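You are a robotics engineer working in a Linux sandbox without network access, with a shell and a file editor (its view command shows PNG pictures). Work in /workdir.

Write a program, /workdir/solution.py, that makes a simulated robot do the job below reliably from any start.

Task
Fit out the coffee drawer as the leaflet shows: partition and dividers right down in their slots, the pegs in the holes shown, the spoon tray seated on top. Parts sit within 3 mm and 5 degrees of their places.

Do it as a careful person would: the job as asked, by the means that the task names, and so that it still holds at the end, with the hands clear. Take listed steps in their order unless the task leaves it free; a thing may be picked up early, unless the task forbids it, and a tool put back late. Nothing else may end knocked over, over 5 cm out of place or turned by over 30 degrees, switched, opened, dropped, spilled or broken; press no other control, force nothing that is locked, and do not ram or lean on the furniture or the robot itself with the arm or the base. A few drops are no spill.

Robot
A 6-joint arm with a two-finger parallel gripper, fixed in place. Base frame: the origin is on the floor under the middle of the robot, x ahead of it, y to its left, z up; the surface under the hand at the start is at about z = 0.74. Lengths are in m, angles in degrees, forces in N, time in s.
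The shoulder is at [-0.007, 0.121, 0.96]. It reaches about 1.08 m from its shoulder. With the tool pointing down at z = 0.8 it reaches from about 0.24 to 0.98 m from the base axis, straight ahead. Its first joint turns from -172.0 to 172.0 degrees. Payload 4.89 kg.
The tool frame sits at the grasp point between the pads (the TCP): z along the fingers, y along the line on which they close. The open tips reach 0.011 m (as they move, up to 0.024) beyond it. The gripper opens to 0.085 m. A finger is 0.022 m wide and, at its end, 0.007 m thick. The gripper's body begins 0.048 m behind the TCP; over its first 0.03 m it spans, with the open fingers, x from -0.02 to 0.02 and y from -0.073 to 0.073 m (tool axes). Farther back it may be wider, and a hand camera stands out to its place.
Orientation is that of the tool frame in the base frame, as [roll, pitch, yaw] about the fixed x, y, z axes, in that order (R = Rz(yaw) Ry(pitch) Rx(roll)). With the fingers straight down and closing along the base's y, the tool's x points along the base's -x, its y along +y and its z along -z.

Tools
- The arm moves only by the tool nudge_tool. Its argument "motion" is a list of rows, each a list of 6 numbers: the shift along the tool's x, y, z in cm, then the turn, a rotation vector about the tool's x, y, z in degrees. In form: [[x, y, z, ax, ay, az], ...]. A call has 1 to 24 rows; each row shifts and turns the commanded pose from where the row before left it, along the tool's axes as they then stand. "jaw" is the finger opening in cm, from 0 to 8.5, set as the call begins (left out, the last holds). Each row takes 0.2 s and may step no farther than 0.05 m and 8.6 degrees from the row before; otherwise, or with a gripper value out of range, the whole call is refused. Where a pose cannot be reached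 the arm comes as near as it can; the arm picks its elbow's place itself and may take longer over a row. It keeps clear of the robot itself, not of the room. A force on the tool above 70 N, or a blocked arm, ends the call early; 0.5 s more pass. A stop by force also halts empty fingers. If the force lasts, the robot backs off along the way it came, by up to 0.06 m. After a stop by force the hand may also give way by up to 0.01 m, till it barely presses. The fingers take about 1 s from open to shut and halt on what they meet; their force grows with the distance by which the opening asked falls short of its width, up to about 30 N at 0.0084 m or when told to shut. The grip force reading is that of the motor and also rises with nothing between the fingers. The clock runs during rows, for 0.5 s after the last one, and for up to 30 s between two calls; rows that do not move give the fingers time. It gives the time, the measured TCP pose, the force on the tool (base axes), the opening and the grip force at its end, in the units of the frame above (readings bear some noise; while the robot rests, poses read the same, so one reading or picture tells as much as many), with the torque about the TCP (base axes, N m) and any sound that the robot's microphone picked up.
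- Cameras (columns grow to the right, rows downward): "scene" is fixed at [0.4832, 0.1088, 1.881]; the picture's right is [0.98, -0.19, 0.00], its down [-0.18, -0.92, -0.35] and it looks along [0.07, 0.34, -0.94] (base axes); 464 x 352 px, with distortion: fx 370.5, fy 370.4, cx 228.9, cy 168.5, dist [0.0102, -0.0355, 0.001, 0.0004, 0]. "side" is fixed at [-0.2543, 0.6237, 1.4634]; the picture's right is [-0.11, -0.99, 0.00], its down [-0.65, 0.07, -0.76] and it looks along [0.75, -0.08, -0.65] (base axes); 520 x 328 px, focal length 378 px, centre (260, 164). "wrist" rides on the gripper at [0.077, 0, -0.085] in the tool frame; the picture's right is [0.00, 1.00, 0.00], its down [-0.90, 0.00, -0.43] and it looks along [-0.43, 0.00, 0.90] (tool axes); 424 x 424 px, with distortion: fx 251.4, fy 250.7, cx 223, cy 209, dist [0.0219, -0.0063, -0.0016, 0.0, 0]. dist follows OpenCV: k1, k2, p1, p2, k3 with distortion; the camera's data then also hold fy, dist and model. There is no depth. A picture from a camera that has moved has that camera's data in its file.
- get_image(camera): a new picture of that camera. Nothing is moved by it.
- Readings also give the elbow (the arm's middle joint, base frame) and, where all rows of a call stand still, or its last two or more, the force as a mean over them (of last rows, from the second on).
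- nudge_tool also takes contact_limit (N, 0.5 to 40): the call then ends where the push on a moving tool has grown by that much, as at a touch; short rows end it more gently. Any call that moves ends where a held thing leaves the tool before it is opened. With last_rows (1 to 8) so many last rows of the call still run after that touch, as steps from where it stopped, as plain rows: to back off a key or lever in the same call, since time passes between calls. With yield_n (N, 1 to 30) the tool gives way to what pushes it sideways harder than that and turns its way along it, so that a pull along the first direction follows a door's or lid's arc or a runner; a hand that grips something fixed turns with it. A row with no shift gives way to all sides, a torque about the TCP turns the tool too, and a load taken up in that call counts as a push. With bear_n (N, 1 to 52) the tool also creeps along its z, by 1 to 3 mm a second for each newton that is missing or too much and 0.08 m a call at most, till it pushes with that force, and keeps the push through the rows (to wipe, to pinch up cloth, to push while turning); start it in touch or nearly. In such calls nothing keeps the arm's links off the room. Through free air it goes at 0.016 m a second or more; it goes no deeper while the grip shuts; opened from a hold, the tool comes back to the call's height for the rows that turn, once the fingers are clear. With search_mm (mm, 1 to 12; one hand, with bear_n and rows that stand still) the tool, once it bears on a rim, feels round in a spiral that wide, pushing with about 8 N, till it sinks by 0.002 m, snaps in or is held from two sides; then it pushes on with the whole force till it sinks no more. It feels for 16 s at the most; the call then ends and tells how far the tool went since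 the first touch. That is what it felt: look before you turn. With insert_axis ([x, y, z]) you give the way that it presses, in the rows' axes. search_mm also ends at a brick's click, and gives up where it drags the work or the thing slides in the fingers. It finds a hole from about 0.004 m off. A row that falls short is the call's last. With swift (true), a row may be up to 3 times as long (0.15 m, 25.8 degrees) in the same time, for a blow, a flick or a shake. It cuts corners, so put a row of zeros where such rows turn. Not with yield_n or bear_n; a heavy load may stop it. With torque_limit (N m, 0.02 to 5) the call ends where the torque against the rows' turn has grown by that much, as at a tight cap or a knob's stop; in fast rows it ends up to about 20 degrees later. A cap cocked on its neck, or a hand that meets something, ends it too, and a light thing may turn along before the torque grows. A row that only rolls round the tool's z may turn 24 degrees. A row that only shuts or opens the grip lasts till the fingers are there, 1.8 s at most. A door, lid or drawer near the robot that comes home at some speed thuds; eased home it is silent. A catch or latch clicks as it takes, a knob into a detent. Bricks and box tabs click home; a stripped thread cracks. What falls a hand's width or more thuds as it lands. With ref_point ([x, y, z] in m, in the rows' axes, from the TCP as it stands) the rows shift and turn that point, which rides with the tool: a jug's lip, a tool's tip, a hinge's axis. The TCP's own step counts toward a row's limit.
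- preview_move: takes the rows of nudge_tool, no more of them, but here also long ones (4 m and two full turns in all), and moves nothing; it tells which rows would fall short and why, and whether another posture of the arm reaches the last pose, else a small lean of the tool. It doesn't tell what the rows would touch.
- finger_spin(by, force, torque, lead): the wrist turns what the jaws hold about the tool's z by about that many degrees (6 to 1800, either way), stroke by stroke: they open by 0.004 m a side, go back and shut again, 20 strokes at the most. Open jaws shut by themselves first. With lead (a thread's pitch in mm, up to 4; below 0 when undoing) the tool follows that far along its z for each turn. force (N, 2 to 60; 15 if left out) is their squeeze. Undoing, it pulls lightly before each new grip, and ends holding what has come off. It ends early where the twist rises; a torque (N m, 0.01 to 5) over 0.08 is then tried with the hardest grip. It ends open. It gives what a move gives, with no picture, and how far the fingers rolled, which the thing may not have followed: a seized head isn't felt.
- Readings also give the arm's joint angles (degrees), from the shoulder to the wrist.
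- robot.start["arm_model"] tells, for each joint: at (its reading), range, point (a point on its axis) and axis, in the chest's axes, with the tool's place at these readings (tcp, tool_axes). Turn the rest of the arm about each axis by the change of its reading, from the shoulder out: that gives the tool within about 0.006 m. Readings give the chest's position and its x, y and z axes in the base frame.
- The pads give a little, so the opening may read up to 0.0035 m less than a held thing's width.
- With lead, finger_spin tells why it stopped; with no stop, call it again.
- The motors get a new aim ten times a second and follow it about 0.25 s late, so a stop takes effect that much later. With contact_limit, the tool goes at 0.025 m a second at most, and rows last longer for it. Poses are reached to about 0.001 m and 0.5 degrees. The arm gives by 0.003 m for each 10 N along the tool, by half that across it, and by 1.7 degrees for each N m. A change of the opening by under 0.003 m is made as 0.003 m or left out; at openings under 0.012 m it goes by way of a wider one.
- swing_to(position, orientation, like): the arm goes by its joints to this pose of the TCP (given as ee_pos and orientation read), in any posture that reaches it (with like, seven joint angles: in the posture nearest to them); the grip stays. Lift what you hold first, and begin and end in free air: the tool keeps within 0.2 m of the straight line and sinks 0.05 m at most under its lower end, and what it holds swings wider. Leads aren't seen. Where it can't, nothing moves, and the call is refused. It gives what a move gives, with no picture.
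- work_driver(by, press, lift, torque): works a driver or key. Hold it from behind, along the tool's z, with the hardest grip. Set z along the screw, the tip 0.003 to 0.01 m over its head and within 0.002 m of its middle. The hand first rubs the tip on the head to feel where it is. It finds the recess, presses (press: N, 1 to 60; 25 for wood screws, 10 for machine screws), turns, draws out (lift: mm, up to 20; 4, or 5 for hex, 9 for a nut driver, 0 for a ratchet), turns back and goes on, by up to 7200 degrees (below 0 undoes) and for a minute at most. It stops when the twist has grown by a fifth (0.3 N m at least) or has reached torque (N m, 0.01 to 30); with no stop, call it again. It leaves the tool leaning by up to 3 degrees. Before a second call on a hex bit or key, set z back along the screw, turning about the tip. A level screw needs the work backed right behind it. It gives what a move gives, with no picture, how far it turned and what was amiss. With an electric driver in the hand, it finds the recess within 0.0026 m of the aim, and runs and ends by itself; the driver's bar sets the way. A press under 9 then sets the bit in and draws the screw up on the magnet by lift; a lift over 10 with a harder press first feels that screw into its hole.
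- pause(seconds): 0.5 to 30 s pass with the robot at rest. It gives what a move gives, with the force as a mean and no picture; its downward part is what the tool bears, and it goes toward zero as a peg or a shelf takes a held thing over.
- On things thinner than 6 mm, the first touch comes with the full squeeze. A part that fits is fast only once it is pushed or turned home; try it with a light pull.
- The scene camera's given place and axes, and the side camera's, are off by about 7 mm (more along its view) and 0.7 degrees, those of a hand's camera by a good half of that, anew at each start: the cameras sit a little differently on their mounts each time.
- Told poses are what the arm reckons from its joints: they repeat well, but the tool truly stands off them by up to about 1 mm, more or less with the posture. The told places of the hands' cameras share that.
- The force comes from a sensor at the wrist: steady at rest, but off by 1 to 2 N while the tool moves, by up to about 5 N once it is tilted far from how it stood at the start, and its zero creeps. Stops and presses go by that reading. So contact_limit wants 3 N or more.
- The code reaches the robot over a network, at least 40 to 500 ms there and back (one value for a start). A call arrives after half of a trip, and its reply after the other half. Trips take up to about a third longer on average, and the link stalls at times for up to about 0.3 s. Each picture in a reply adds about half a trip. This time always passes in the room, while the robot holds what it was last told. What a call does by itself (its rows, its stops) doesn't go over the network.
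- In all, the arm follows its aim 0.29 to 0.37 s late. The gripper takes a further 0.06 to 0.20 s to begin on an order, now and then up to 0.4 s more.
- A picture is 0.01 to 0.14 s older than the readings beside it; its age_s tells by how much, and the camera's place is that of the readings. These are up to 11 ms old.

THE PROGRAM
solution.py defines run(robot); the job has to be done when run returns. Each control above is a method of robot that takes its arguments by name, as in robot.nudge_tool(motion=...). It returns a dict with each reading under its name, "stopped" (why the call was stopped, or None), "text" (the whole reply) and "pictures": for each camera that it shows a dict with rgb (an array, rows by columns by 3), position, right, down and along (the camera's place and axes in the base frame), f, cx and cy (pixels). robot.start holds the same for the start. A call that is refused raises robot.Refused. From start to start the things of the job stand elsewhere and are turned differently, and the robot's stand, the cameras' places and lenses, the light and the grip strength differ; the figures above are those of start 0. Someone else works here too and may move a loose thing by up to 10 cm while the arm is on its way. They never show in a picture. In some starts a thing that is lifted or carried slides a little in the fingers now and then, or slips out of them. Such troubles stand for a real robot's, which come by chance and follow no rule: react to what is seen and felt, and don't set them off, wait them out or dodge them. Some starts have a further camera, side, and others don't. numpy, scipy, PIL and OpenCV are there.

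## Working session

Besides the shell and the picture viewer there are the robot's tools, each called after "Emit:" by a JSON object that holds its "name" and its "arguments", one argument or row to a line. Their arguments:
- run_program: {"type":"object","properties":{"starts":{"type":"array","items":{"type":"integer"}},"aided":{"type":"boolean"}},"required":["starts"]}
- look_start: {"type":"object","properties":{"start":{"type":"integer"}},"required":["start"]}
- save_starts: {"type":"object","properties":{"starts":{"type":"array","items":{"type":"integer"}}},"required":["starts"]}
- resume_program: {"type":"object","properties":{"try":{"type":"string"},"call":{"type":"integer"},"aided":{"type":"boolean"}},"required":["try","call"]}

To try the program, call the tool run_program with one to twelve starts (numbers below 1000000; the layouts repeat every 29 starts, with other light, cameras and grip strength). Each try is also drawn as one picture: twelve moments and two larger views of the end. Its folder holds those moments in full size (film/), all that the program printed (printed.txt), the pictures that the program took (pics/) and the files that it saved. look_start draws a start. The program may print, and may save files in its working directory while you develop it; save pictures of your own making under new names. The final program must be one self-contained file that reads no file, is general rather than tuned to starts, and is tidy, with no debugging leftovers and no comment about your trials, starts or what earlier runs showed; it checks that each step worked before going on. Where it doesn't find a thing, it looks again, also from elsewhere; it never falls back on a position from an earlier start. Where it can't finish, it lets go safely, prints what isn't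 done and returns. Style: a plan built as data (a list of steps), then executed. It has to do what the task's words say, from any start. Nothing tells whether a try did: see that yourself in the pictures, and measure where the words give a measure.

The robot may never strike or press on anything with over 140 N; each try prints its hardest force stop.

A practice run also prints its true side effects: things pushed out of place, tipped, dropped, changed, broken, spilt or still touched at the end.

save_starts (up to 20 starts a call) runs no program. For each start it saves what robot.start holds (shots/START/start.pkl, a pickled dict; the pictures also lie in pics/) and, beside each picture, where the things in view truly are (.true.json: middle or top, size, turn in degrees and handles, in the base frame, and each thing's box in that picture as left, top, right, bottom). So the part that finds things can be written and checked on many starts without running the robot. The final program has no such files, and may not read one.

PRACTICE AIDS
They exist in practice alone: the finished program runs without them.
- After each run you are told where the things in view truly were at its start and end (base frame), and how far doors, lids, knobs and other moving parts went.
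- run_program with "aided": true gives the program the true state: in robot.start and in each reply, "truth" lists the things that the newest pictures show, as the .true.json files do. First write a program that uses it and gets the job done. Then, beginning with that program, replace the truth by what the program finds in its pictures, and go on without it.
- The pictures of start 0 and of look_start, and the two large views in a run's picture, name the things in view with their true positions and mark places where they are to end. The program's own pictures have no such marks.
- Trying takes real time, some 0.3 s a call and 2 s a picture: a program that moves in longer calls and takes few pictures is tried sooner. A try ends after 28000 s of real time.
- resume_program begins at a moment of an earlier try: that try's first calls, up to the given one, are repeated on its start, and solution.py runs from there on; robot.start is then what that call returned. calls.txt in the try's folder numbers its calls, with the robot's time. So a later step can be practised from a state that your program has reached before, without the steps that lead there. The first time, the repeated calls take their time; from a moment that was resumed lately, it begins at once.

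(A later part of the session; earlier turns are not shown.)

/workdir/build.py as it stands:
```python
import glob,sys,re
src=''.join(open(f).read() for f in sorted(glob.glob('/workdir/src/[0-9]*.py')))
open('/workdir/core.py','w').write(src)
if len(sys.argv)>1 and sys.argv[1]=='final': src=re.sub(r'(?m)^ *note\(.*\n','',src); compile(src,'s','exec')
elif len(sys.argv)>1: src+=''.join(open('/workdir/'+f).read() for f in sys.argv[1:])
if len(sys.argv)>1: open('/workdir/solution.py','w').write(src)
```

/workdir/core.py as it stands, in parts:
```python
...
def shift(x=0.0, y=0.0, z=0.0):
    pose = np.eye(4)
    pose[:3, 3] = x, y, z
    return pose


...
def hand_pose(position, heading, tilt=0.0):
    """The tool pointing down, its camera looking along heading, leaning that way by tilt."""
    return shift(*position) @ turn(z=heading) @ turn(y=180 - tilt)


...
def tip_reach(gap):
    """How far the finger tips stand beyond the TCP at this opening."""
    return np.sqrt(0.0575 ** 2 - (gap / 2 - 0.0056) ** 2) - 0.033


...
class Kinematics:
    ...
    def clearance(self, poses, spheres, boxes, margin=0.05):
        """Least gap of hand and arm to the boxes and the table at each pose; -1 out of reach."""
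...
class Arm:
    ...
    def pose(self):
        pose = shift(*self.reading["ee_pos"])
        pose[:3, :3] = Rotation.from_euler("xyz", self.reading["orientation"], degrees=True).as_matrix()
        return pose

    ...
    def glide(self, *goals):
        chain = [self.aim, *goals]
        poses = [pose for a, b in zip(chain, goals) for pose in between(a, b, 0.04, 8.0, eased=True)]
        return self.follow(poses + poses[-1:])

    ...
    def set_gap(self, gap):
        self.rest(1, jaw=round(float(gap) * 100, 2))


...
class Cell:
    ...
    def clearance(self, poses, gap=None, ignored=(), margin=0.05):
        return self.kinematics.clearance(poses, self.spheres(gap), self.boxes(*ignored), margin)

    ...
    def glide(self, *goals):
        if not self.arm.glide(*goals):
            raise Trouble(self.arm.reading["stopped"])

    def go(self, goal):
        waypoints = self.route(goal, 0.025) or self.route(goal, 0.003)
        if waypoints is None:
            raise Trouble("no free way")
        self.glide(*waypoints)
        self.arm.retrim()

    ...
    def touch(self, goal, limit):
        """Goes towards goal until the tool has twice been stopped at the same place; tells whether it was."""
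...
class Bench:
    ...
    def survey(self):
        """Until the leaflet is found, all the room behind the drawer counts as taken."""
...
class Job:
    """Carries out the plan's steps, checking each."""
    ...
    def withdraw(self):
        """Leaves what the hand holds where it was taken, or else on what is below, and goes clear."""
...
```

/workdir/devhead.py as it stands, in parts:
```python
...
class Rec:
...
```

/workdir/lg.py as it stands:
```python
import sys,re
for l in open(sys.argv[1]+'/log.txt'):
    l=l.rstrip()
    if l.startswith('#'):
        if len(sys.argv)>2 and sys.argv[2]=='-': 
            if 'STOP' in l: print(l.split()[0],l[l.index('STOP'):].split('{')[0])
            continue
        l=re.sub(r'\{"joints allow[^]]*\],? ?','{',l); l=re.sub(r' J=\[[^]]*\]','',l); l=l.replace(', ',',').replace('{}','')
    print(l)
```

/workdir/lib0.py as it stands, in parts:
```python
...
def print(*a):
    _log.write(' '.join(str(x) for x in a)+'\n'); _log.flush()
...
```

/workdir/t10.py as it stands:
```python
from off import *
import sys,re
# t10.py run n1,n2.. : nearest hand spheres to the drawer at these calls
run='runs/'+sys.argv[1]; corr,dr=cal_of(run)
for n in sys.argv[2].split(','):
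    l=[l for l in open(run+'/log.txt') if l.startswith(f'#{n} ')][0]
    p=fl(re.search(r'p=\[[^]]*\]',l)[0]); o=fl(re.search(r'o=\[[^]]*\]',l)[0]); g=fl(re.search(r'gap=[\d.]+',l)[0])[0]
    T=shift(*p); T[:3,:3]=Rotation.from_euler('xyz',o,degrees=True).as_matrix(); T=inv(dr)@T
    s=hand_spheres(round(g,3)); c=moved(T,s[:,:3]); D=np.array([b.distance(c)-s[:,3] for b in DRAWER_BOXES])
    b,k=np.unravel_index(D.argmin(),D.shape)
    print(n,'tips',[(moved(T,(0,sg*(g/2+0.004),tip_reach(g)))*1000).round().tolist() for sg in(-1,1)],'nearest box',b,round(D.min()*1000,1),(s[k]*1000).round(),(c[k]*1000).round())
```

View /workdir/v/a.png

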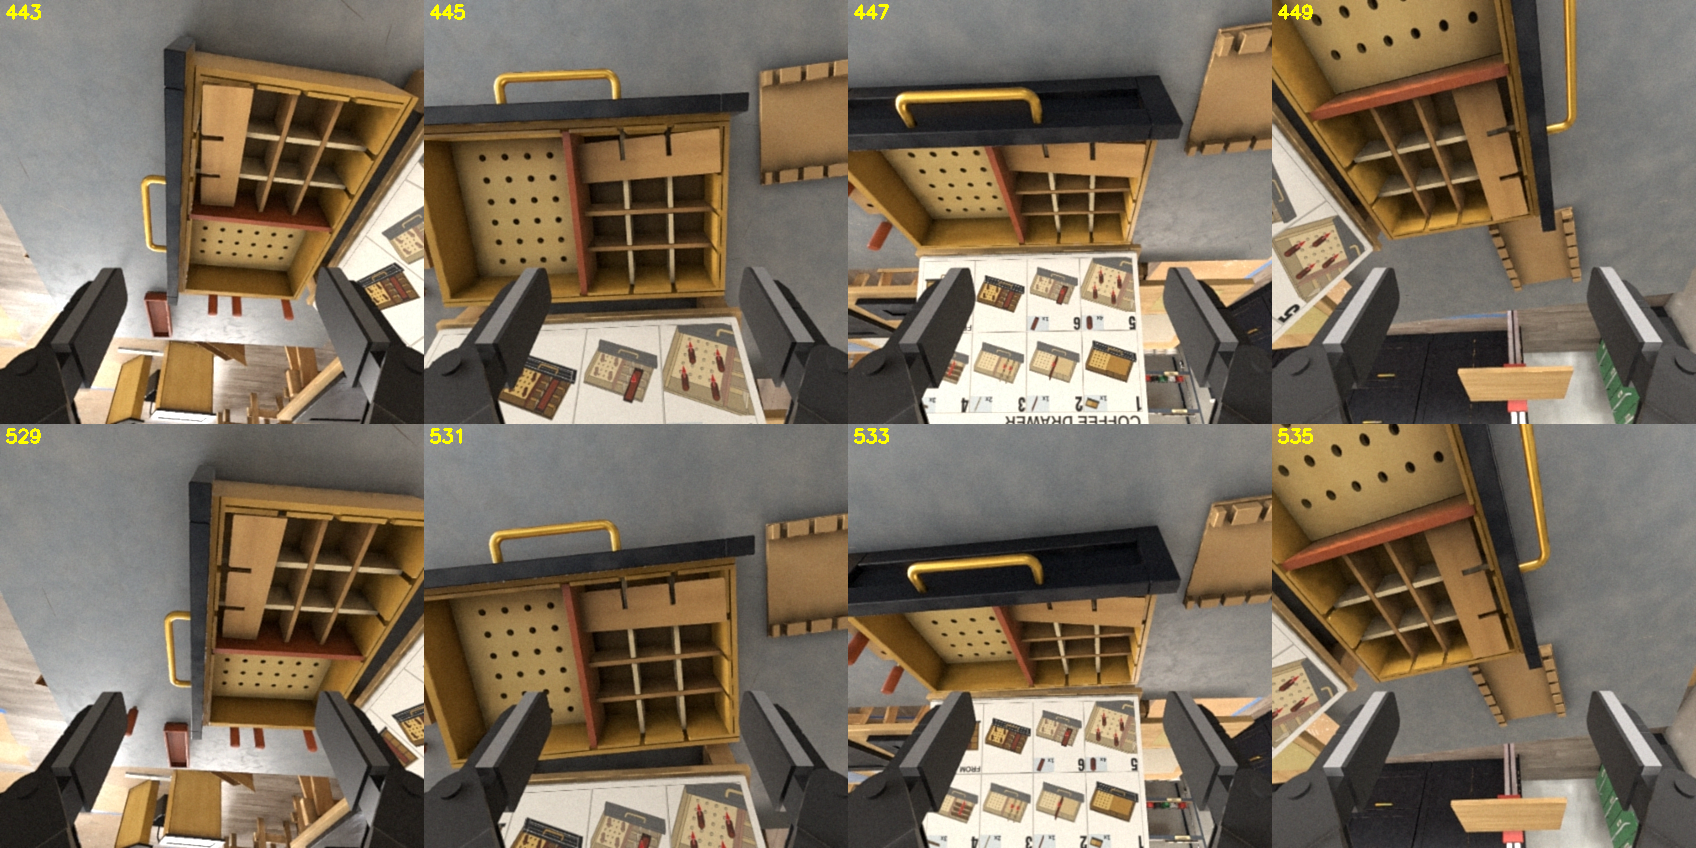

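```bash
cd /workdir && grep -h -E '^(HUNT|FOUND|NOT FOUND)' runs/025*/log.txt runs/026*/log.txt runs/028*/log.txt | sed -E 's/\[[^]]*\]//g' | awk '{k=$1" "$2; v[k]=v[k]" "substr($NF,1,4)} END{for(k in v) print k":"v[k]}' | sort | cut -c1-330
cat > x_probe.py <<'E'


def run(robot):
    job = Job(Rec(robot)); cell, arm, bench = job.cell, job.arm, job.bench
    bench.survey(); arm.set_gap(0)
    # name, point on the liner face, outward direction
    for name, p, out in (("front", (-0.245, -0.105), (0, -1)), ("back", (-0.125, 0.105), (0, 1)), ("left", (-0.2727, -0.026), (-1, 0)), ("right", (0.0875, -0.03), (1, 0)), ("frontR", (0.0, -0.105), (0, -1))):
        res = []
        for d in (-0.004, -0.002, 0, 0.002, 0.004, 0.006, 0.008, 0.010):
            c = np.array(p) + np.array(out) * (d - 0.0075)
            heads = (0, 180) if out[0] == 0 else (90, -90)
            tools = np.array([bench.drawer @ hand_pose((*c, 0.855), h) @ shift(z=-tip_reach(0)) for h in heads])
            tool = tools[cell.clearance(tools).argmax()]
            if cell.clearance(tool)[0] < 0: break
            cell.go(tool)
            hit = cell.touch(shift(z=-0.05) @ tool, 4)
            res.append((d * 1000, hit and round((arm.pose[2, 3] - tip_reach(0)) * 1000, 1)))
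            cell.glide(tool)
        print(name, res)
    job.withdraw()
E
python3 build.py devhead.py x_probe.py && python3 lint.py
```

```text
FOUND cross: 0.64 0.64 0.61 0.72 0.91 0.63 0.90 0.84 0.55 0.59 0.66 0.70 0.90 0.66 0.72 0.92 0.59 0.53 0.57 0.55 0.56 0.57 0.55 0.54 0.56 0.53 0.58 0.57 0.57 0.54 0.54 0.56 0.63 0.64 0.87 0.40 0.53 0.73 0.67 0.83 0.73
FOUND long: 0.89 0.67
FOUND partition: 0.86
FOUND peg: 0.44 0.89 0.90 0.57 0.89 0.86 0.84 0.88 0.40 0.86 0.87 0.90 0.68 0.43 0.81 0.89 0.93 0.89 0.57 0.94
FOUND spoon: 1.02 1.01 0.68
HUNT cross: 0.85 0.64 0.62 0.91 0.81 0.80 0.75 0.81 0.75 0.79 0.73 0.68 0.86 0.83 0.77 0.86 0.85 0.84 0.37 0.16 0.62 0.21 0.81 0.60
HUNT long: 0.86
HUNT partition: 0.83
HUNT peg: 0.45 0.56 0.48 0.38 0.70 0.48 0.76 0.99 0.88 0.57
HUNT spoon: 0.99 0.96 0.61
NOT FOUND: -0.4
unknown attrs ['SIGNS']
unused ['_b', '_tb', '_time'] []
```

Emit:
{"name": "run_program", "arguments": {
  "starts": [31],
  "aided": true
}}

```text
start 31: the program crashed; ended at 90 s after 38 calls; force stops 1, the hardest at 70 N; side effects: cd box is still touched; picture: runs/029_start31/film.png
truly, at the start (base frame, m): coffee drawer middle [0.469, 0.401, 0.793], turned -46.0 degrees; drawer partition middle [0.3, 0.592, 0.781], turned 53.0 degrees; long divider middle [0.271, 0.613, 0.771], turned 53.0 degrees; long divider middle [0.243, 0.635, 0.771], turned 53.0 degrees; cross divider middle [0.214, 0.657, 0.771], turned 53.0 degrees; cross divider middle [0.185, 0.679, 0.771], turned 53.0 degrees; cross divider middle [0.157, 0.7, 0.771], turned 53.0 degrees; saucer peg middle [0.562, 0.032, 0.774], turned 169.0 degrees; saucer peg middle [0.696, 0.229, 0.783], turned -51.0 degrees; saucer peg middle [0.764, 0.143, 0.774], turned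 -77.0 degrees; saucer peg middle [0.826, 0.387, 0.774], turned 99.0 degrees; spoon tray middle [0.879, 0.217, 0.754], turned -40.0 degrees; slotted divider holder middle [0.228, 0.646, 0.75], turned -37.0 degrees
truly, at the end (base frame, m): coffee drawer middle [0.469, 0.401, 0.793], turned -46.0 degrees; drawer partition middle [0.3, 0.592, 0.781], turned 53.0 degrees; long divider middle [0.271, 0.613, 0.771], turned 53.0 degrees; long divider middle [0.243, 0.635, 0.771], turned 53.0 degrees; cross divider middle [0.214, 0.657, 0.771], turned 53.0 degrees; cross divider middle [0.185, 0.679, 0.771], turned 53.0 degrees; cross divider middle [0.157, 0.7, 0.771], turned 53.0 degrees; saucer peg middle [0.562, 0.032, 0.774], turned 169.0 degrees; saucer peg middle [0.696, 0.229, 0.783], turned -51.0 degrees; saucer peg middle [0.764, 0.143, 0.774], turned -77.0 degrees; saucer peg middle [0.826, 0.387, 0.774], turned 99.0 degrees; spoon tray middle [0.879, 0.217, 0.754], turned -40.0 degrees; slotted divider holder middle [0.228, 0.646, 0.75], turned -37.0 degrees; leaflet middle [0.681, 0.645, 0.949], turned -37.0 degrees
Traceback (most recent call last):
  File "solution.py", line 2150, in run
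    hit = cell.touch(shift(z=-0.05) @ tool, 4)
  File "solution.py", line 1223, in touch
    if self.feel(goal, limit):
       ~~~~~~~~~^^^^^^^^^^^^^
  File "solution.py", line 1216, in feel
    raise Trouble(self.arm.reading["stopped"])
<run_path>.Trouble: stopped in row 12: the force on the tool passed its limit at 70 N (the readings are from after the stop); the commanded pose is now the measured one
```

```bash
cd /workdir && python3 lg.py runs/029_start31 | tail -30; cat x_probe.py; python3 t10.py 029_start31 37,38; wc -l src/*
```

```text
rack [-434.0, -31.0, 0.0] [0.0, 0.0, 98.0] 0.9673
racked 0 [1.9, 0.4, 0.0] [0.0, 0.0, 0.67] 1.0 0.7969 408
racked 1 [1.7, 0.4, 0.0] [0.0, 0.0, 0.66] 0.9973 0.9857 482
racked 2 [1.2, 0.4, 0.0] [0.0, 0.0, 0.66] 0.9821 0.9787 460
racked 3 [0.8, 0.3, 0.0] [0.0, 0.0, 0.64] 0.9804 1.0 380
racked 4 [0.4, 0.2, 0.0] [0.0, 0.0, 0.65] 0.977 0.9811 364
racked 5 [-0.2, 0.1, 0.0] [0.0, 0.0, 0.61] 0.9618 0.9643 351
#22 nudge rows=24  t=44.1 p=[0.628,0.0936,1.0166] o=[-180.0,0.3,-134.9] F=[-0.3,-0.2,0.8] M=[0.01,-0.03,-0.01] gap=0.0853 g=0.0  
#23 nudge rows=3  t=45.4 p=[0.6341,0.0845,1.0163] o=[-180.0,0.3,-136.0] F=[-0.1,-0.2,0.7] M=[0.01,-0.01,-0.01] gap=0.0853 g=0.0  
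#24 image wrist
#25 nudge rows=15  t=49.4 p=[0.616,0.1354,0.9953] o=[179.9,15.0,154.0] F=[0.5,-0.2,0.0] M=[0.02,0.06,0.0] gap=0.0853 g=0.0  
#26 image wrist
#27 nudge rows=8  t=52.1 p=[0.7455,0.261,0.9944] o=[179.9,15.0,154.0] F=[-0.1,0.4,0.2] M=[-0.07,-0.01,-0.01] gap=0.0853 g=0.0  
#28 image wrist
#29 nudge rows=15  t=56.1 p=[0.8037,0.1919,1.013] o=[-179.8,5.1,-136.0] F=[0.1,-0.1,0.0] M=[0.01,0.02,-0.01] gap=0.0853 g=0.0  
#30 image wrist
#31 nudge rows=6  t=58.2 p=[0.7695,0.2295,0.9699] o=[-179.7,24.7,-125.8] F=[1.2,0.0,0.8] M=[-0.05,0.19,0.04] gap=0.0853 g=0.0  
#32 image wrist
loose peg block [192.3, 42.7, 750.0] [0.0, 0.0, 85.03]
loose spoon tray [326.0, 138.9, 758.0] [0.0, 0.0, 95.94]
loose peg [237.7, -217.9, 780.0] [0.0, 0.0, -0.0]
loose peg [167.6, 219.1, 780.0] [0.0, 0.0, -0.0]
loose peg [299.2, 4.3, 780.0] [0.0, 0.0, -0.0]
loose peg [190.3, 15.5, 789.0] [0.0, 0.0, -0.0]
#33 nudge rows=1 {'jaw': 0.0} t=74.8 p=[0.7696,0.2295,0.9699] o=[-179.7,24.7,-125.8] F=[1.1,-0.4,0.6] M=[0.03,0.16,0.05] gap=0.0 g=19.1  {'mean force': [1.1,-0.06,0.85],"joints allow a turn about the tool's z of": [220.0,-120.0]}
#34 nudge rows=21  t=79.8 p=[0.3155,0.4656,0.8804] o=[-180.0,-0.2,134.1] F=[0.0,-0.7,0.3] M=[0.1,0.0,0.0] gap=0.0 g=19.5  
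#35 nudge rows=16 {'contact_limit': 4} t=83.8 p=[0.3156,0.4655,0.8292] o=[-180.0,-0.2,134.1] F=[-0.1,0.0,0.5] M=[0.0,-0.01,0.0] gap=0.0 g=19.7  {'mean force': [-0.03,0.12,0.5],"joints allow a turn about the tool's z of": [80.0,-260.0]}
#36 nudge rows=3  t=85.2 p=[0.3157,0.4655,0.8796] o=[-180.0,-0.2,134.1] F=[0.2,-0.1,0.3] M=[0.01,0.02,-0.02] gap=0.0 g=19.4  
#37 nudge rows=3  t=86.5 p=[0.3137,0.4639,0.8792] o=[-180.0,-0.2,134.1] F=[0.2,0.0,0.0] M=[0.0,0.05,-0.01] gap=0.0 g=19.4  
#38 nudge rows=16 {'contact_limit': 4} t=89.6 p=[0.3137,0.4633,0.8432] o=[-179.8,-0.1,134.1] F=[-0.6,-0.6,-0.3] M=[0.05,-0.05,0.0] gap=0.0043 g=1.3 STOP stopped in row 12: the force on the tool passed its limit at 70 N (the readings are from after the stop); the commanded pose is now the measured one {'stops so far': '1,the hardest at 70 N','stopped in row 12': 'the force on the tool passed its limit at 70 N (the readings are from after the stop); the commanded pose is now the measured one'}


def run(robot):
    job = Job(Rec(robot)); cell, arm, bench = job.cell, job.arm, job.bench
    bench.survey(); arm.set_gap(0)
    # name, point on the liner face, outward direction
    for name, p, out in (("front", (-0.245, -0.105), (0, -1)), ("back", (-0.125, 0.105), (0, 1)), ("left", (-0.2727, -0.026), (-1, 0)), ("right", (0.0875, -0.03), (1, 0)), ("frontR", (0.0, -0.105), (0, -1))):
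        res = []
        for d in (-0.004, -0.002, 0, 0.002, 0.004, 0.006, 0.008, 0.010):
            c = np.array(p) + np.array(out) * (d - 0.0075)
            heads = (0, 180) if out[0] == 0 else (90, -90)
            tools = np.array([bench.drawer @ hand_pose((*c, 0.855), h) @ shift(z=-tip_reach(0)) for h in heads])
            tool = tools[cell.clearance(tools).argmax()]
            if cell.clearance(tool)[0] < 0: break
            cell.go(tool)
            hit = cell.touch(shift(z=-0.05) @ tool, 4)
            res.append((d * 1000, hit and round((arm.pose[2, 3] - tip_reach(0)) * 1000, 1)))
            cell.glide(tool)
        print(name, res)
    job.withdraw()
37 tips [[-246.0, -99.0, 855.0], [-246.0, -91.0, 855.0]] nearest box 5 18.1 [-8. -4. 21.  4.] [-238.  -99.  858.]
38 tips [[-245.0, -102.0, 819.0], [-245.0, -90.0, 819.0]] nearest box 3 -0.3 [ 8. -6. 21.  4.] [-253. -102.  822.]
   243 src/10_model.py
   176 src/20_arm.py
   228 src/30_view.py
   245 src/40_find.py
   234 src/45_stray.py
   129 src/50_cell.py
   156 src/55_grasp.py
   263 src/60_survey.py
   258 src/65_hand.py
   172 src/70_job.py
  2104 total
```

```bash
cd /workdir && cat src/10_model.py src/20_arm.py src/50_cell.py
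```

```text
"""Fits out the coffee drawer as its leaflet shows.

Lengths are in metres, angles in degrees, poses are 4x4 matrices.  The drawer's frame has its
origin under the middle of the hole grid, x to the drawer's right and y to its back.
"""
import heapq
from collections import namedtuple
from contextlib import suppress
from dataclasses import dataclass
from functools import cache, cached_property, partial
from itertools import product

import cv2
import numpy as np
from numpy.linalg import inv, norm
from scipy.ndimage import map_coordinates
from scipy.optimize import least_squares
from scipy.spatial.transform import Rotation


# ------------------------------------------------------------------------------------ geometry

UP = np.array([0.0, 0.0, 1.0])


def shift(x=0.0, y=0.0, z=0.0):
    pose = np.eye(4)
    pose[:3, 3] = x, y, z
    return pose


def turn(x=0.0, y=0.0, z=0.0):
    pose = np.eye(4)
    pose[:3, :3] = cv2.Rodrigues(np.radians([x, y, z], dtype=float))[0]
    return pose


def level_pose(x, y, z, yaw):
    return shift(x, y, z) @ turn(z=yaw)


def hand_pose(position, heading, tilt=0.0):
    """The tool pointing down, its camera looking along heading, leaning that way by tilt."""
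    return shift(*position) @ turn(z=heading) @ turn(y=180 - tilt)


def nudged(pose, change):
    return pose @ shift(*change[:3]) @ turn(*change[3:6])


def moved(pose, points):
    return np.asarray(points, float) @ pose[:3, :3].T + pose[:3, 3]


def yaw_of(pose):
    return np.degrees(np.arctan2(pose[1, 0], pose[0, 0]))


def turn_of(pose):
    return Rotation.from_matrix(pose[:3, :3]).as_rotvec(degrees=True)


def wrapped(angle):
    return (angle + 180) % 360 - 180


def apart(a, b):
    """Distance and angle between two poses."""
    step = inv(a) @ b
    return norm(step[:3, 3]), norm(turn_of(step))


def lattice(xs, ys, zs):
    return np.array(list(product(*map(np.atleast_1d, (xs, ys, zs)))), float)


def ring(radius, z, count=24):
    angles = np.arange(count) * 2 * np.pi / count
    return np.c_[radius * np.cos(angles), radius * np.sin(angles), np.full(count, z)]


def between(start, goal, step=0.01, swing=3.0, eased=False):
    """Poses on the straight way from start (left out) to goal."""
    distance, angle = apart(start, goal)
    count = int(np.ceil(max(distance / step, angle / swing, 1) * (1.5 if eased else 1)))
    share = np.arange(1, count + 1) / count
    if eased:
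        share = share * share * (3 - 2 * share)
    rotation = turn_of(inv(start) @ goal)
    poses = np.tile(np.eye(4), (count, 1, 1))
    turns = Rotation.from_rotvec(np.outer(share, rotation), degrees=True).as_matrix()
    poses[:, :3, :3] = start[:3, :3] @ turns
    poses[:, :3, 3] = start[:3, 3] + np.outer(share, goal[:3, 3] - start[:3, 3])
    return poses


class Box(namedtuple("Box", "pose half")):
    SIGNS = lattice((-1, 1), (-1, 1), (-1, 1))

    @staticmethod
    def spanning(xs, ys, zs):
        limits = np.array([xs, ys, zs], float)
        return Box(shift(*limits.mean(1)), abs(limits[:, 1] - limits[:, 0]) / 2)

    def at(self, pose):
        return Box(pose @ self.pose, self.half)

    @property
    def corners(self):
        return moved(self.pose, self.SIGNS * self.half)

    def distance(self, points):
        beyond = abs(moved(inv(self.pose), points)) - self.half
        return norm(np.maximum(beyond, 0), axis=-1) + np.minimum(beyond.max(-1), 0)

    def entry(self, eye, points):
        """At what share of its way to each point a ray from eye meets the box."""
        back = inv(self.pose)
        eye = moved(back, eye)
        rays = moved(back, points) - eye + 1e-12
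        a, b = (-self.half - eye) / rays, (self.half - eye) / rays
        enter, leave = np.minimum(a, b).max(-1), np.maximum(a, b).min(-1)
        return np.where((enter < leave) & (enter > 0), enter, np.inf)


def placed(boxes, pose):
    return [box.at(pose) for box in boxes]


# ------------------------------------------------------------------------------------- the kit

TABLE_Z, FLOOR_Z, BOARD_Z, RIM_Z, PANEL_Z = 0.740, 0.752, 0.7645, 0.826, 0.846
RACK_Z, RACK_PITCH = 0.746, 0.036
HOLE_PITCH, HOLE_RADIUS = 0.032, 0.0049
HOLES = lattice((np.arange(4) - 1.5) * HOLE_PITCH, (np.arange(6) - 2.5) * HOLE_PITCH, BOARD_Z)
PEG_RADIUS, PEG_BODY, PIN_RADIUS, PIN_LENGTH = 0.011, 0.058, 0.0048, 0.011
TRAY_FEET = 0.008

WALL_BOXES = [Box.spanning(*limits) for limits in (
    ((-0.2845, -0.2727), (-0.117, 0.117), (TABLE_Z, RIM_Z)),
    ((0.0875, 0.0995), (-0.117, 0.117), (TABLE_Z, RIM_Z)),
    ((-0.2845, 0.0995), (0.105, 0.117), (TABLE_Z, RIM_Z)),
    ((-0.2845, 0.0995), (-0.117, -0.105), (TABLE_Z, RIM_Z)),
    ((-0.2765, 0.0915), (-0.117, -0.109), (TABLE_Z, 0.837)),
    ((-0.2975, 0.1125), (-0.137, -0.117), (TABLE_Z, PANEL_Z)),
    ((-0.160, -0.025), (-0.172, -0.137), (0.785, 0.836)))]
FLOOR_BOX = Box.spanning((-0.2845, 0.0995), (-0.117, 0.117), (TABLE_Z, FLOOR_Z))
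BOARD_BOX = Box.spanning((-0.086, 0.0875), (-0.105, 0.105), (TABLE_Z, BOARD_Z))
DRAWER_BOXES = WALL_BOXES + [FLOOR_BOX, BOARD_BOX]
RACK_BASE = Box.spanning((-0.080, 0.080), (-0.105, 0.105), (TABLE_Z, RACK_Z))
RACK_RAILS = [Box.spanning((side * 0.058, side * 0.080), (-0.105, 0.105), (TABLE_Z, 0.760)) for side in (-1, 1)]
SHEET, SHEET_SIZE = shift(z=0.8204) @ turn(x=60), (0.420, 0.297)
LEAFLET_BOXES = [Box.spanning((-0.213, 0.213), (0, 0.300), (-0.15, 0.003)).at(SHEET),
                 Box.spanning((-0.215, 0.215), (-0.016, 0.230), (TABLE_Z, 0.823))]


@dataclass(frozen=True)
class Kind:
    """A sort of part.  Its frame lies in the middle of its main body, z up as it is fitted."""
    name: str
    size: tuple
    colour: str
    notches: tuple = ()
    notched_side: int = 0

    @property
    def half(self):
        return np.array(self.size) / 2

    @property
    def box(self):
        return Box(np.eye(4), self.half)

    @property
    def turns(self):
        """The turns that leave the part as it is."""
        return np.array([turn(z=angle) for angle in range(0, 360, 15 if self is PEG else 180)])


PARTITION = Kind("partition", (0.216, 0.009, 0.070), "red")
LONG = Kind("long divider", (0.216, 0.006, 0.050), "pale", (-0.052, 0.0, 0.052), 1)
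CROSS = Kind("cross divider", (0.1775, 0.006, 0.050), "brown", (-0.029, 0.029), -1)
PEG = Kind("peg", (2 * PEG_RADIUS, 2 * PEG_RADIUS, PEG_BODY), "red")
TRAY = Kind("spoon tray", (0.200, 0.056, 0.020), "red")
BLOCK = Kind("peg block", (0.210, 0.040, 0.020), "brown")
RACK_ORDER = (PARTITION, LONG, LONG, CROSS, CROSS, CROSS)

PEG_OUTLINE = np.vstack([ring(PEG_RADIUS, -PEG_BODY / 2), ring(PEG_RADIUS, PEG_BODY / 2 - 0.002),
                         ring(PEG_RADIUS - 0.002, PEG_BODY / 2)])
PIN_BOX = Box.spanning((-PIN_RADIUS, PIN_RADIUS), (-PIN_RADIUS, PIN_RADIUS),
                       (-PEG_BODY / 2 - PIN_LENGTH, -PEG_BODY / 2))
FEET_BOXES = [Box.spanning((end * 0.056, end * 0.096), (-0.025, 0.025), (-0.010 - TRAY_FEET, -0.010))
              for end in (-1, 1)]

# How pegs and the tray are laid out.
PEG_LYING = shift(z=TABLE_Z + PEG_RADIUS) @ turn(y=90)
PEG_ON_PIN = shift(z=TABLE_Z + PIN_LENGTH + PEG_BODY / 2)
PEG_IN_BLOCK = shift(z=TABLE_Z + BLOCK.size[2] + PEG_BODY / 2)
TRAY_ON_FEET = shift(z=TABLE_Z + TRAY_FEET + TRAY.half[2])


@dataclass(eq=False)
class Part:
    """A part is astray when it does not stand as such parts are laid out."""
    kind: Kind
    pose: np.ndarray
    astray: bool = False

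    @property
    def boxes(self):
        return placed([self.kind.box] + {PEG: [PIN_BOX], TRAY: FEET_BOXES}.get(self.kind, []), self.pose)

    @property
    def outline(self):
        return PEG_OUTLINE if self.kind is PEG else self.kind.box.corners


# ------------------------------------------------------------------------------------ the plan

Step = namedtuple("Step", "label kind place")

LANE_X, LANE_HALF = -0.1857, 0.029
PLAN = [
    Step("partition", PARTITION, level_pose(-0.0924, 0, FLOOR_Z + 0.035, 90)),
    Step("right long divider", LONG, level_pose(LANE_X + LANE_HALF, 0, FLOOR_Z + 0.025, 90)),
    Step("left long divider", LONG, level_pose(LANE_X - LANE_HALF, 0, FLOOR_Z + 0.025, 90)),
    Step("middle cross divider", CROSS, level_pose(LANE_X, 0, FLOOR_Z + 0.025, 0)),
    Step("back cross divider", CROSS, level_pose(LANE_X, 0.052, FLOOR_Z + 0.025, 0)),
    Step("front cross divider", CROSS, level_pose(LANE_X, -0.052, FLOOR_Z + 0.025, 0)),
    Step("back left peg", PEG, shift(-0.048, 0.048, BOARD_Z + PEG_BODY / 2)),
    Step("back right peg", PEG, shift(0.048, 0.048, BOARD_Z + PEG_BODY / 2)),
    Step("front left peg", PEG, shift(-0.048, -0.048, BOARD_Z + PEG_BODY / 2)),
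    Step("front right peg", PEG, shift(0.048, -0.048, BOARD_Z + PEG_BODY / 2)),
    Step("spoon tray", TRAY, level_pose(LANE_X, 0, FLOOR_Z + 0.060, 90)),
]


class Trouble(Exception):
    """A move or a look did not turn out as it should."""


class GiveUp(Exception):
    """The job cannot be finished."""


# ----------------------------------------------------------------------------------- the robot

OPEN = 0.085


def tip_reach(gap):
    """How far the finger tips stand beyond the TCP at this opening."""
    return np.sqrt(0.0575 ** 2 - (gap / 2 - 0.0056) ** 2) - 0.033


@cache
def hand_spheres(gap):
    """The gripper and its camera as rows of x, y, z, radius in the tool frame."""
    tip, side = tip_reach(gap), gap / 2
    swing = np.arccos((side - 0.0056) / 0.0575) - 1.0
    crank = (0.0306 + 0.0318 * np.cos(swing), -0.0835 + 0.0318 * np.sin(swing))
    knuckle, hinge = (side + 0.0255, tip - 0.051), (side + 0.0075, tip - 0.0445)
    links = (((side + 0.0037, tip - 0.0035), (side + 0.0037, tip - 0.035), 0.0038, (-0.0076, 0, 0.0076)),
             ((side + 0.007, tip - 0.038), knuckle, 0.007, (-0.007, 0.007)),
             (knuckle, crank, 0.008, (0,)), (crank, (0.0306, -0.0835), 0.010, (0,)),
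             (hinge, (0.0132, -0.0775), 0.008, (-0.012, 0.012)))
    finger = np.array([(x, y, z, radius) for start, end, radius, xs in links for x in xs
                       for y, z in np.linspace(start, end, int(norm(np.subtract(end, start)) / radius / 1.4) + 2)]
                      + [(0, 0.018, -0.083, 0.022), (0, 0.012, -0.100, 0.031)])
    body = [(0, 0, -0.122, 0.040), (0, 0, -0.148, 0.042), (0, 0, -0.180, 0.046),
            (0.050, 0, -0.110, 0.020), (0.083, 0, -0.098, 0.026)]
    return np.vstack([finger, finger * (1, -1, 1, 1), body])


def hand_boxes(gap):
    """What of the hand its own camera sees, in the tool frame."""
    tip, side = tip_reach(gap), gap / 2
    boxes = [Box.spanning((-0.030, 0.024), (-0.04, 0.04), (-0.075, -0.060))]
    for sign in (-1, 1):
        boxes += [Box.spanning(xs, sign * np.array(ys), zs) for xs, ys, zs in (
            ((-0.0115, 0.0115), (side, side + 0.009), (tip - 0.038, tip)),
            ((-0.015, 0.015), (side, side + 0.034), (tip - 0.060, tip - 0.030)),
            ((-0.020, 0.020), (side * 0.6, 0.075), (-0.075, tip - 0.042)))]
    return boxes


def part_spheres(kind):
    """A held part as spheres in its own frame."""
    if kind is PEG:
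        pin = [(0, 0, -PEG_BODY / 2 - PIN_LENGTH + PIN_RADIUS, PIN_RADIUS)]
        return np.array([(0, 0, z, PEG_RADIUS) for z in (-0.019, 0, 0.019)] + pin)
    radius = 0.003
    spans = [np.linspace(-h, h, int(np.ceil(h / 0.012)) + 1) for h in kind.half - radius]
    return np.c_[lattice(*spans), np.full(np.prod([len(s) for s in spans]), radius)]


class Kinematics:
    """Closed-form posture of the arm (elbow up) from the robot's own description of its joints."""

    def __init__(self, start):
        model = start["arm_model"]
        points = np.array(model["point"]) + start["chest position"]
        axes, tcp = np.array(model["axis"]), np.array(model["tcp"]) + start["chest position"]
        side = axes[1] / norm(axes[1])

        def in_plane(a, b):
            return norm(np.cross(points[a] - points[b], side))

        self.base = points[0]
        self.upper, self.fore = in_plane(1, 3), in_plane(3, 4)
        wrist = points[5] + axes[5] * ((points[6] - points[5]) @ axes[5])
        self.link = norm(np.cross(wrist - points[4], side))
        self.offset, self.tool = (wrist - self.base) @ side, norm(tcp - wrist)

    def bearing(self, position):
        return np.degrees(np.arctan2(position[1] - self.base[1], position[0] - self.base[0]))

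    def solve(self, poses):
        """For each pose: the reach to spare (below 0 if there is none) and spheres round the arm."""
        x_axis, z_axis = poses[:, :3, 0], poses[:, :3, 2]
        wrist = poses[:, :3, 3] - self.tool * z_axis - self.base
        radius = np.maximum(np.hypot(wrist[:, 0], wrist[:, 1]), self.offset + 1e-6)
        pan = np.arctan2(wrist[:, 1], wrist[:, 0]) - np.arcsin(self.offset / radius)
        ahead = np.c_[np.cos(pan), np.sin(pan), 0 * pan]
        side = np.cross(UP, ahead)
        link = np.cross(z_axis, side)
        bend = norm(link, axis=1)
        link /= bend[:, None] + 1e-9
        roll = np.degrees(np.arctan2((np.cross(link, z_axis) * x_axis).sum(1), -(link * x_axis).sum(1)))
        knuckle = wrist - self.link * link
        out, rise = (knuckle * ahead).sum(1), knuckle[:, 2]
        span = np.hypot(out, rise)
        spare = np.minimum(self.upper + self.fore - 0.004 - span, out - 0.235)
        spare[(abs(roll) > 168) | (bend < 0.35) | ((link * ahead).sum(1) < -0.1)] = -1
        cosine = (span ** 2 + self.upper ** 2 - self.fore ** 2) / (2 * span * self.upper)
        lift = np.arctan2(rise, out) + np.arccos(np.clip(cosine, -1, 1))
        elbow = self.upper * (np.cos(lift)[:, None] * ahead + np.outer(np.sin(lift), UP))
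        forearm_end = knuckle - self.offset * side
        centres = [wrist, wrist - 0.03 * z_axis, wrist - 0.05 * link, knuckle, knuckle - 0.03 * link,
                   knuckle - 0.06 * side, forearm_end, forearm_end - 0.02 * side]
        centres += [forearm_end + share * (elbow - forearm_end) for share in (0.2, 0.4, 0.6)]
        return spare, np.stack(centres, 1) + self.base, np.array([0.052] * 8 + [0.045] * 3)

    def clearance(self, poses, spheres, boxes, margin=0.05):
        """Least gap of hand and arm to the boxes and the table at each pose; -1 out of reach."""
        poses = np.asarray(poses).reshape(-1, 4, 4)
        spare, arm, arm_radii = self.solve(poses)
        result = np.full(len(poses), -1.0)
        good = spare > 0
        hand = spheres[:, :3] @ poses[good, :3, :3].transpose(0, 2, 1) + poses[good, None, :3, 3]
        centres, radii = np.concatenate([hand, arm[good]], 1), np.r_[spheres[:, 3], arm_radii]
        bottoms = centres[..., 2] - radii
        gaps = np.minimum(bottoms - TABLE_Z + 0.003, margin)
        for box in boxes:
            near = bottoms < box.corners[:, 2].max() + margin
            gaps[near] = np.minimum(gaps[near], box.distance(centres[near]) - radii[near.nonzero()[1]])
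        result[good] = gaps.min(1)
        return result


class Arm:
    """Moves the tool to poses in the base frame; keeps the pose last asked for and the latest readings."""

    def __init__(self, robot):
        self.robot, self.reading = robot, robot.start
        self.aim = self.pose

    @property
    def pose(self):
        pose = shift(*self.reading["ee_pos"])
        pose[:3, :3] = Rotation.from_euler("xyz", self.reading["orientation"], degrees=True).as_matrix()
        return pose

    @property
    def gap(self):
        return self.reading["finger_gap"]

    @property
    def load(self):
        """Force and torque on the tool."""
        return np.r_[self.reading.get("mean force", self.reading["wrist_force"]), self.reading["moment"]]

    def follow(self, poses, **options):
        """Goes through the poses, one to a row; tells whether it got to the last."""
        for first in range(0, len(poses), 24):
            chain = [self.aim, *poses[first:first + 24]]
            steps = [inv(a) @ b for a, b in zip(chain, chain[1:])]
            rows = [[float(value) for value in (*step[:3, 3] * 100, *turn_of(step))] for step in steps]
            self.reading = self.robot.nudge_tool(motion=rows, **options)
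            stopped, self.aim = self.reading["stopped"], chain[-1]
            if stopped and "row's line" in stopped:
                line = np.concatenate([between(a, b, 0.0001) for a, b in zip(chain, chain[1:])])
                self.aim = line[norm(line[:, :3, 3] - self.pose[:3, 3], axis=1).argmin()]
            elif stopped:
                self.aim = self.pose
            if stopped:
                return False
        return True

    def glide(self, *goals):
        chain = [self.aim, *goals]
        poses = [pose for a, b in zip(chain, goals) for pose in between(a, b, 0.04, 8.0, eased=True)]
        return self.follow(poses + poses[-1:])

    def retrim(self):
        """In free air: takes up the creep between the pose asked for and the pose reached."""
        step = inv(self.aim) @ self.pose
        creep, noise = np.r_[step[:3, 3], turn_of(step)], np.repeat((0.0005, 0.2), 3)
        self.aim = nudged(self.aim, creep - np.clip(0.6 * creep, -noise, noise))

    def feel(self, goal, limit, step=0.004):
        """Goes slowly towards goal; tells whether it got there without meeting anything."""
        return self.follow([*between(self.aim, goal, step, 1.0), goal, goal, goal], contact_limit=limit)

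    def rest(self, rows=3, **options):
        return self.follow([self.aim] * rows, **options)

    def set_gap(self, gap):
        self.rest(1, jaw=round(float(gap) * 100, 2))


# ------------------------------------------------------------------------- moving and looking

CAMERA = np.array([0.077, 0.0, -0.085])
WORK_LAYER = Box.spanning((-2, 2), (-2, 2), (TABLE_Z, 0.812))


class Cell:
    """The arm, its hand camera and what is known to stand round it."""

    def __init__(self, robot):
        self.robot, self.arm, self.kinematics = robot, Arm(robot), Kinematics(robot.start)
        first = View(robot.start["pictures"]["wrist"])
        self.tool_from_camera = inv(first.told) @ self.arm.pose
        self.correction, self.tint = np.eye(4), None
        self.fixtures = {"unseen": [Box.spanning((-2, 2), (-2, 2), (TABLE_Z, 0.85))]}
        self.parts, self.held, self.shunned = [], None, []

    def boxes(self, *ignored):
        fixed = [box for name, boxes in self.fixtures.items() if name not in ignored for box in boxes]
        return fixed + [box for part in self.parts if part not in ignored for box in part.boxes]

    def spheres(self, gap=None):
        """The hand with what it holds, or the bare hand at a given opening."""
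        spheres = hand_spheres(round(self.arm.gap if gap is None else gap, 3))
        if self.held and gap is None:
            own = part_spheres(self.held.kind)
            spheres = np.vstack([spheres, np.c_[moved(self.held.pose, own[:, :3]), own[:, 3]]])
        return spheres

    def clearance(self, poses, gap=None, ignored=(), margin=0.05):
        return self.kinematics.clearance(poses, self.spheres(gap), self.boxes(*ignored), margin)

    def bearing(self, position):
        return self.kinematics.bearing(position)

    def hub(self, bearing):
        """A pose in free air between the robot and the work."""
        x, y = moved(turn(z=bearing), (0.48, 0, 0))[:2] + self.kinematics.base[:2]
        return hand_pose((x, y, 1.03), bearing)

    def route(self, goal, margin):
        """Waypoints of the shortest free way to goal, or None.  Long stretches are flown above the work."""
        nodes = [self.arm.aim, goal, self.hub((self.bearing(self.arm.aim[:3, 3]) + self.bearing(goal[:3, 3])) / 2)]
        for end in nodes[:2]:
            inward = shift(*moved(turn(z=self.bearing(end[:3, 3])), (-0.04, 0, 0)))
            nodes += [shift(z=rise) @ end for rise in (0.04, 0.08, 0.13, 0.2)]
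            nodes += [inward @ shift(z=rise) @ end for rise in (0.05, 0.11)]
            nodes += [shift(z=0.04) @ end @ shift(z=-0.08), self.hub(self.bearing(end[:3, 3]))]
        room, spheres, boxes = self.clearance(nodes), self.spheres(), self.boxes()
        lengths = np.array([[np.dot(apart(a, b), (1, 0.002)) + 0.05 for b in nodes] for a in nodes])
        lengths[:, room < -0.5] = np.inf

        def free(a, b):
            poses = between(nodes[a], nodes[b], 0.008, 2.5)
            needed = [max(room[end], -0.01) - 0.001 + 0.05 * norm(poses[:, :3, 3] - nodes[end][:3, 3], axis=1)
                      for end in (0, 1)]
            long = norm(nodes[a][:2, 3] - nodes[b][:2, 3]) > 0.09 or apart(nodes[a], nodes[b])[1] > 30
            gaps = self.kinematics.clearance(poses, spheres, boxes + [WORK_LAYER] * int(long))
            return (gaps >= np.minimum(np.minimum(*needed), margin)).all()

        queue, reached = [(0.0, [0])], set()
        while queue:
            length, path = heapq.heappop(queue)
            if path[-1] in reached or (len(path) > 1 and not free(*path[-2:])):
                continue
            if path[-1] == 1:
                return [nodes[k] for k in path[1:]]
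            reached.add(path[-1])
            for k in np.flatnonzero(np.isfinite(lengths[path[-1]])):
                heapq.heappush(queue, (length + lengths[path[-1], k], path + [int(k)]))
        return None

    def glide(self, *goals):
        if not self.arm.glide(*goals):
            raise Trouble(self.arm.reading["stopped"])

    def go(self, goal):
        waypoints = self.route(goal, 0.025) or self.route(goal, 0.003)
        if waypoints is None:
            raise Trouble("no free way")
        self.glide(*waypoints)
        self.arm.retrim()

    def feel(self, goal, limit, step=0.004):
        """Tells whether the tool got to goal without a touch."""
        arrived = self.arm.feel(goal, limit, step)
        if not arrived and "as was asked" not in self.arm.reading["stopped"]:
            raise Trouble(self.arm.reading["stopped"])
        return arrived

    def touch(self, goal, limit):
        """Goes towards goal until the tool has twice been stopped at the same place; tells whether it was."""
        for _ in range(5):
            before = self.arm.pose
            if self.feel(goal, limit):
                return False
            if apart(before, self.arm.pose)[0] < 0.002:
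                break
        return True

    def look(self):
        view = View(self.robot.get_image(camera="wrist")["pictures"]["wrist"], self.tint, self.correction)
        view.tool = view.told @ self.tool_from_camera
        for box in hand_boxes(self.arm.gap):
            view.free[view.cover(box.at(view.tool).corners, 2)] = 0
        return view

    @staticmethod
    def viewpoint(target, heading, tilt, distance):
        """The tool pose that shows target from this distance, in the open part of the picture."""
        pose = hand_pose((0, 0, 0), heading, tilt)
        return shift(*target - moved(pose, CAMERA + distance * np.array([-0.23, 0, 0.973]))) @ pose

    def look_from(self, poses):
        """Takes a picture from the first of these poses that can be reached; None if there is none."""
        poses = np.array(poses)
        for pose in poses[self.clearance(poses) > 0.015]:
            if self.route(pose, 0.003):
                self.go(pose)
                return self.look()
        return None

    def look_at(self, target, heading, tilt, distance):
        """Looks at a point from as near the wished viewpoint as there is room for."""
        changes = lattice(np.arange(-90, 91, 15), (-10, 0, 10, 20, 30, 40), (0, 0.03, 0.06, 0.1))
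        changes = changes[np.argsort(norm(changes / (30, 10, 0.04), axis=1), kind="stable")]
        return self.look_from([self.viewpoint(target, *change + (heading, tilt, distance)) for change in changes])
```

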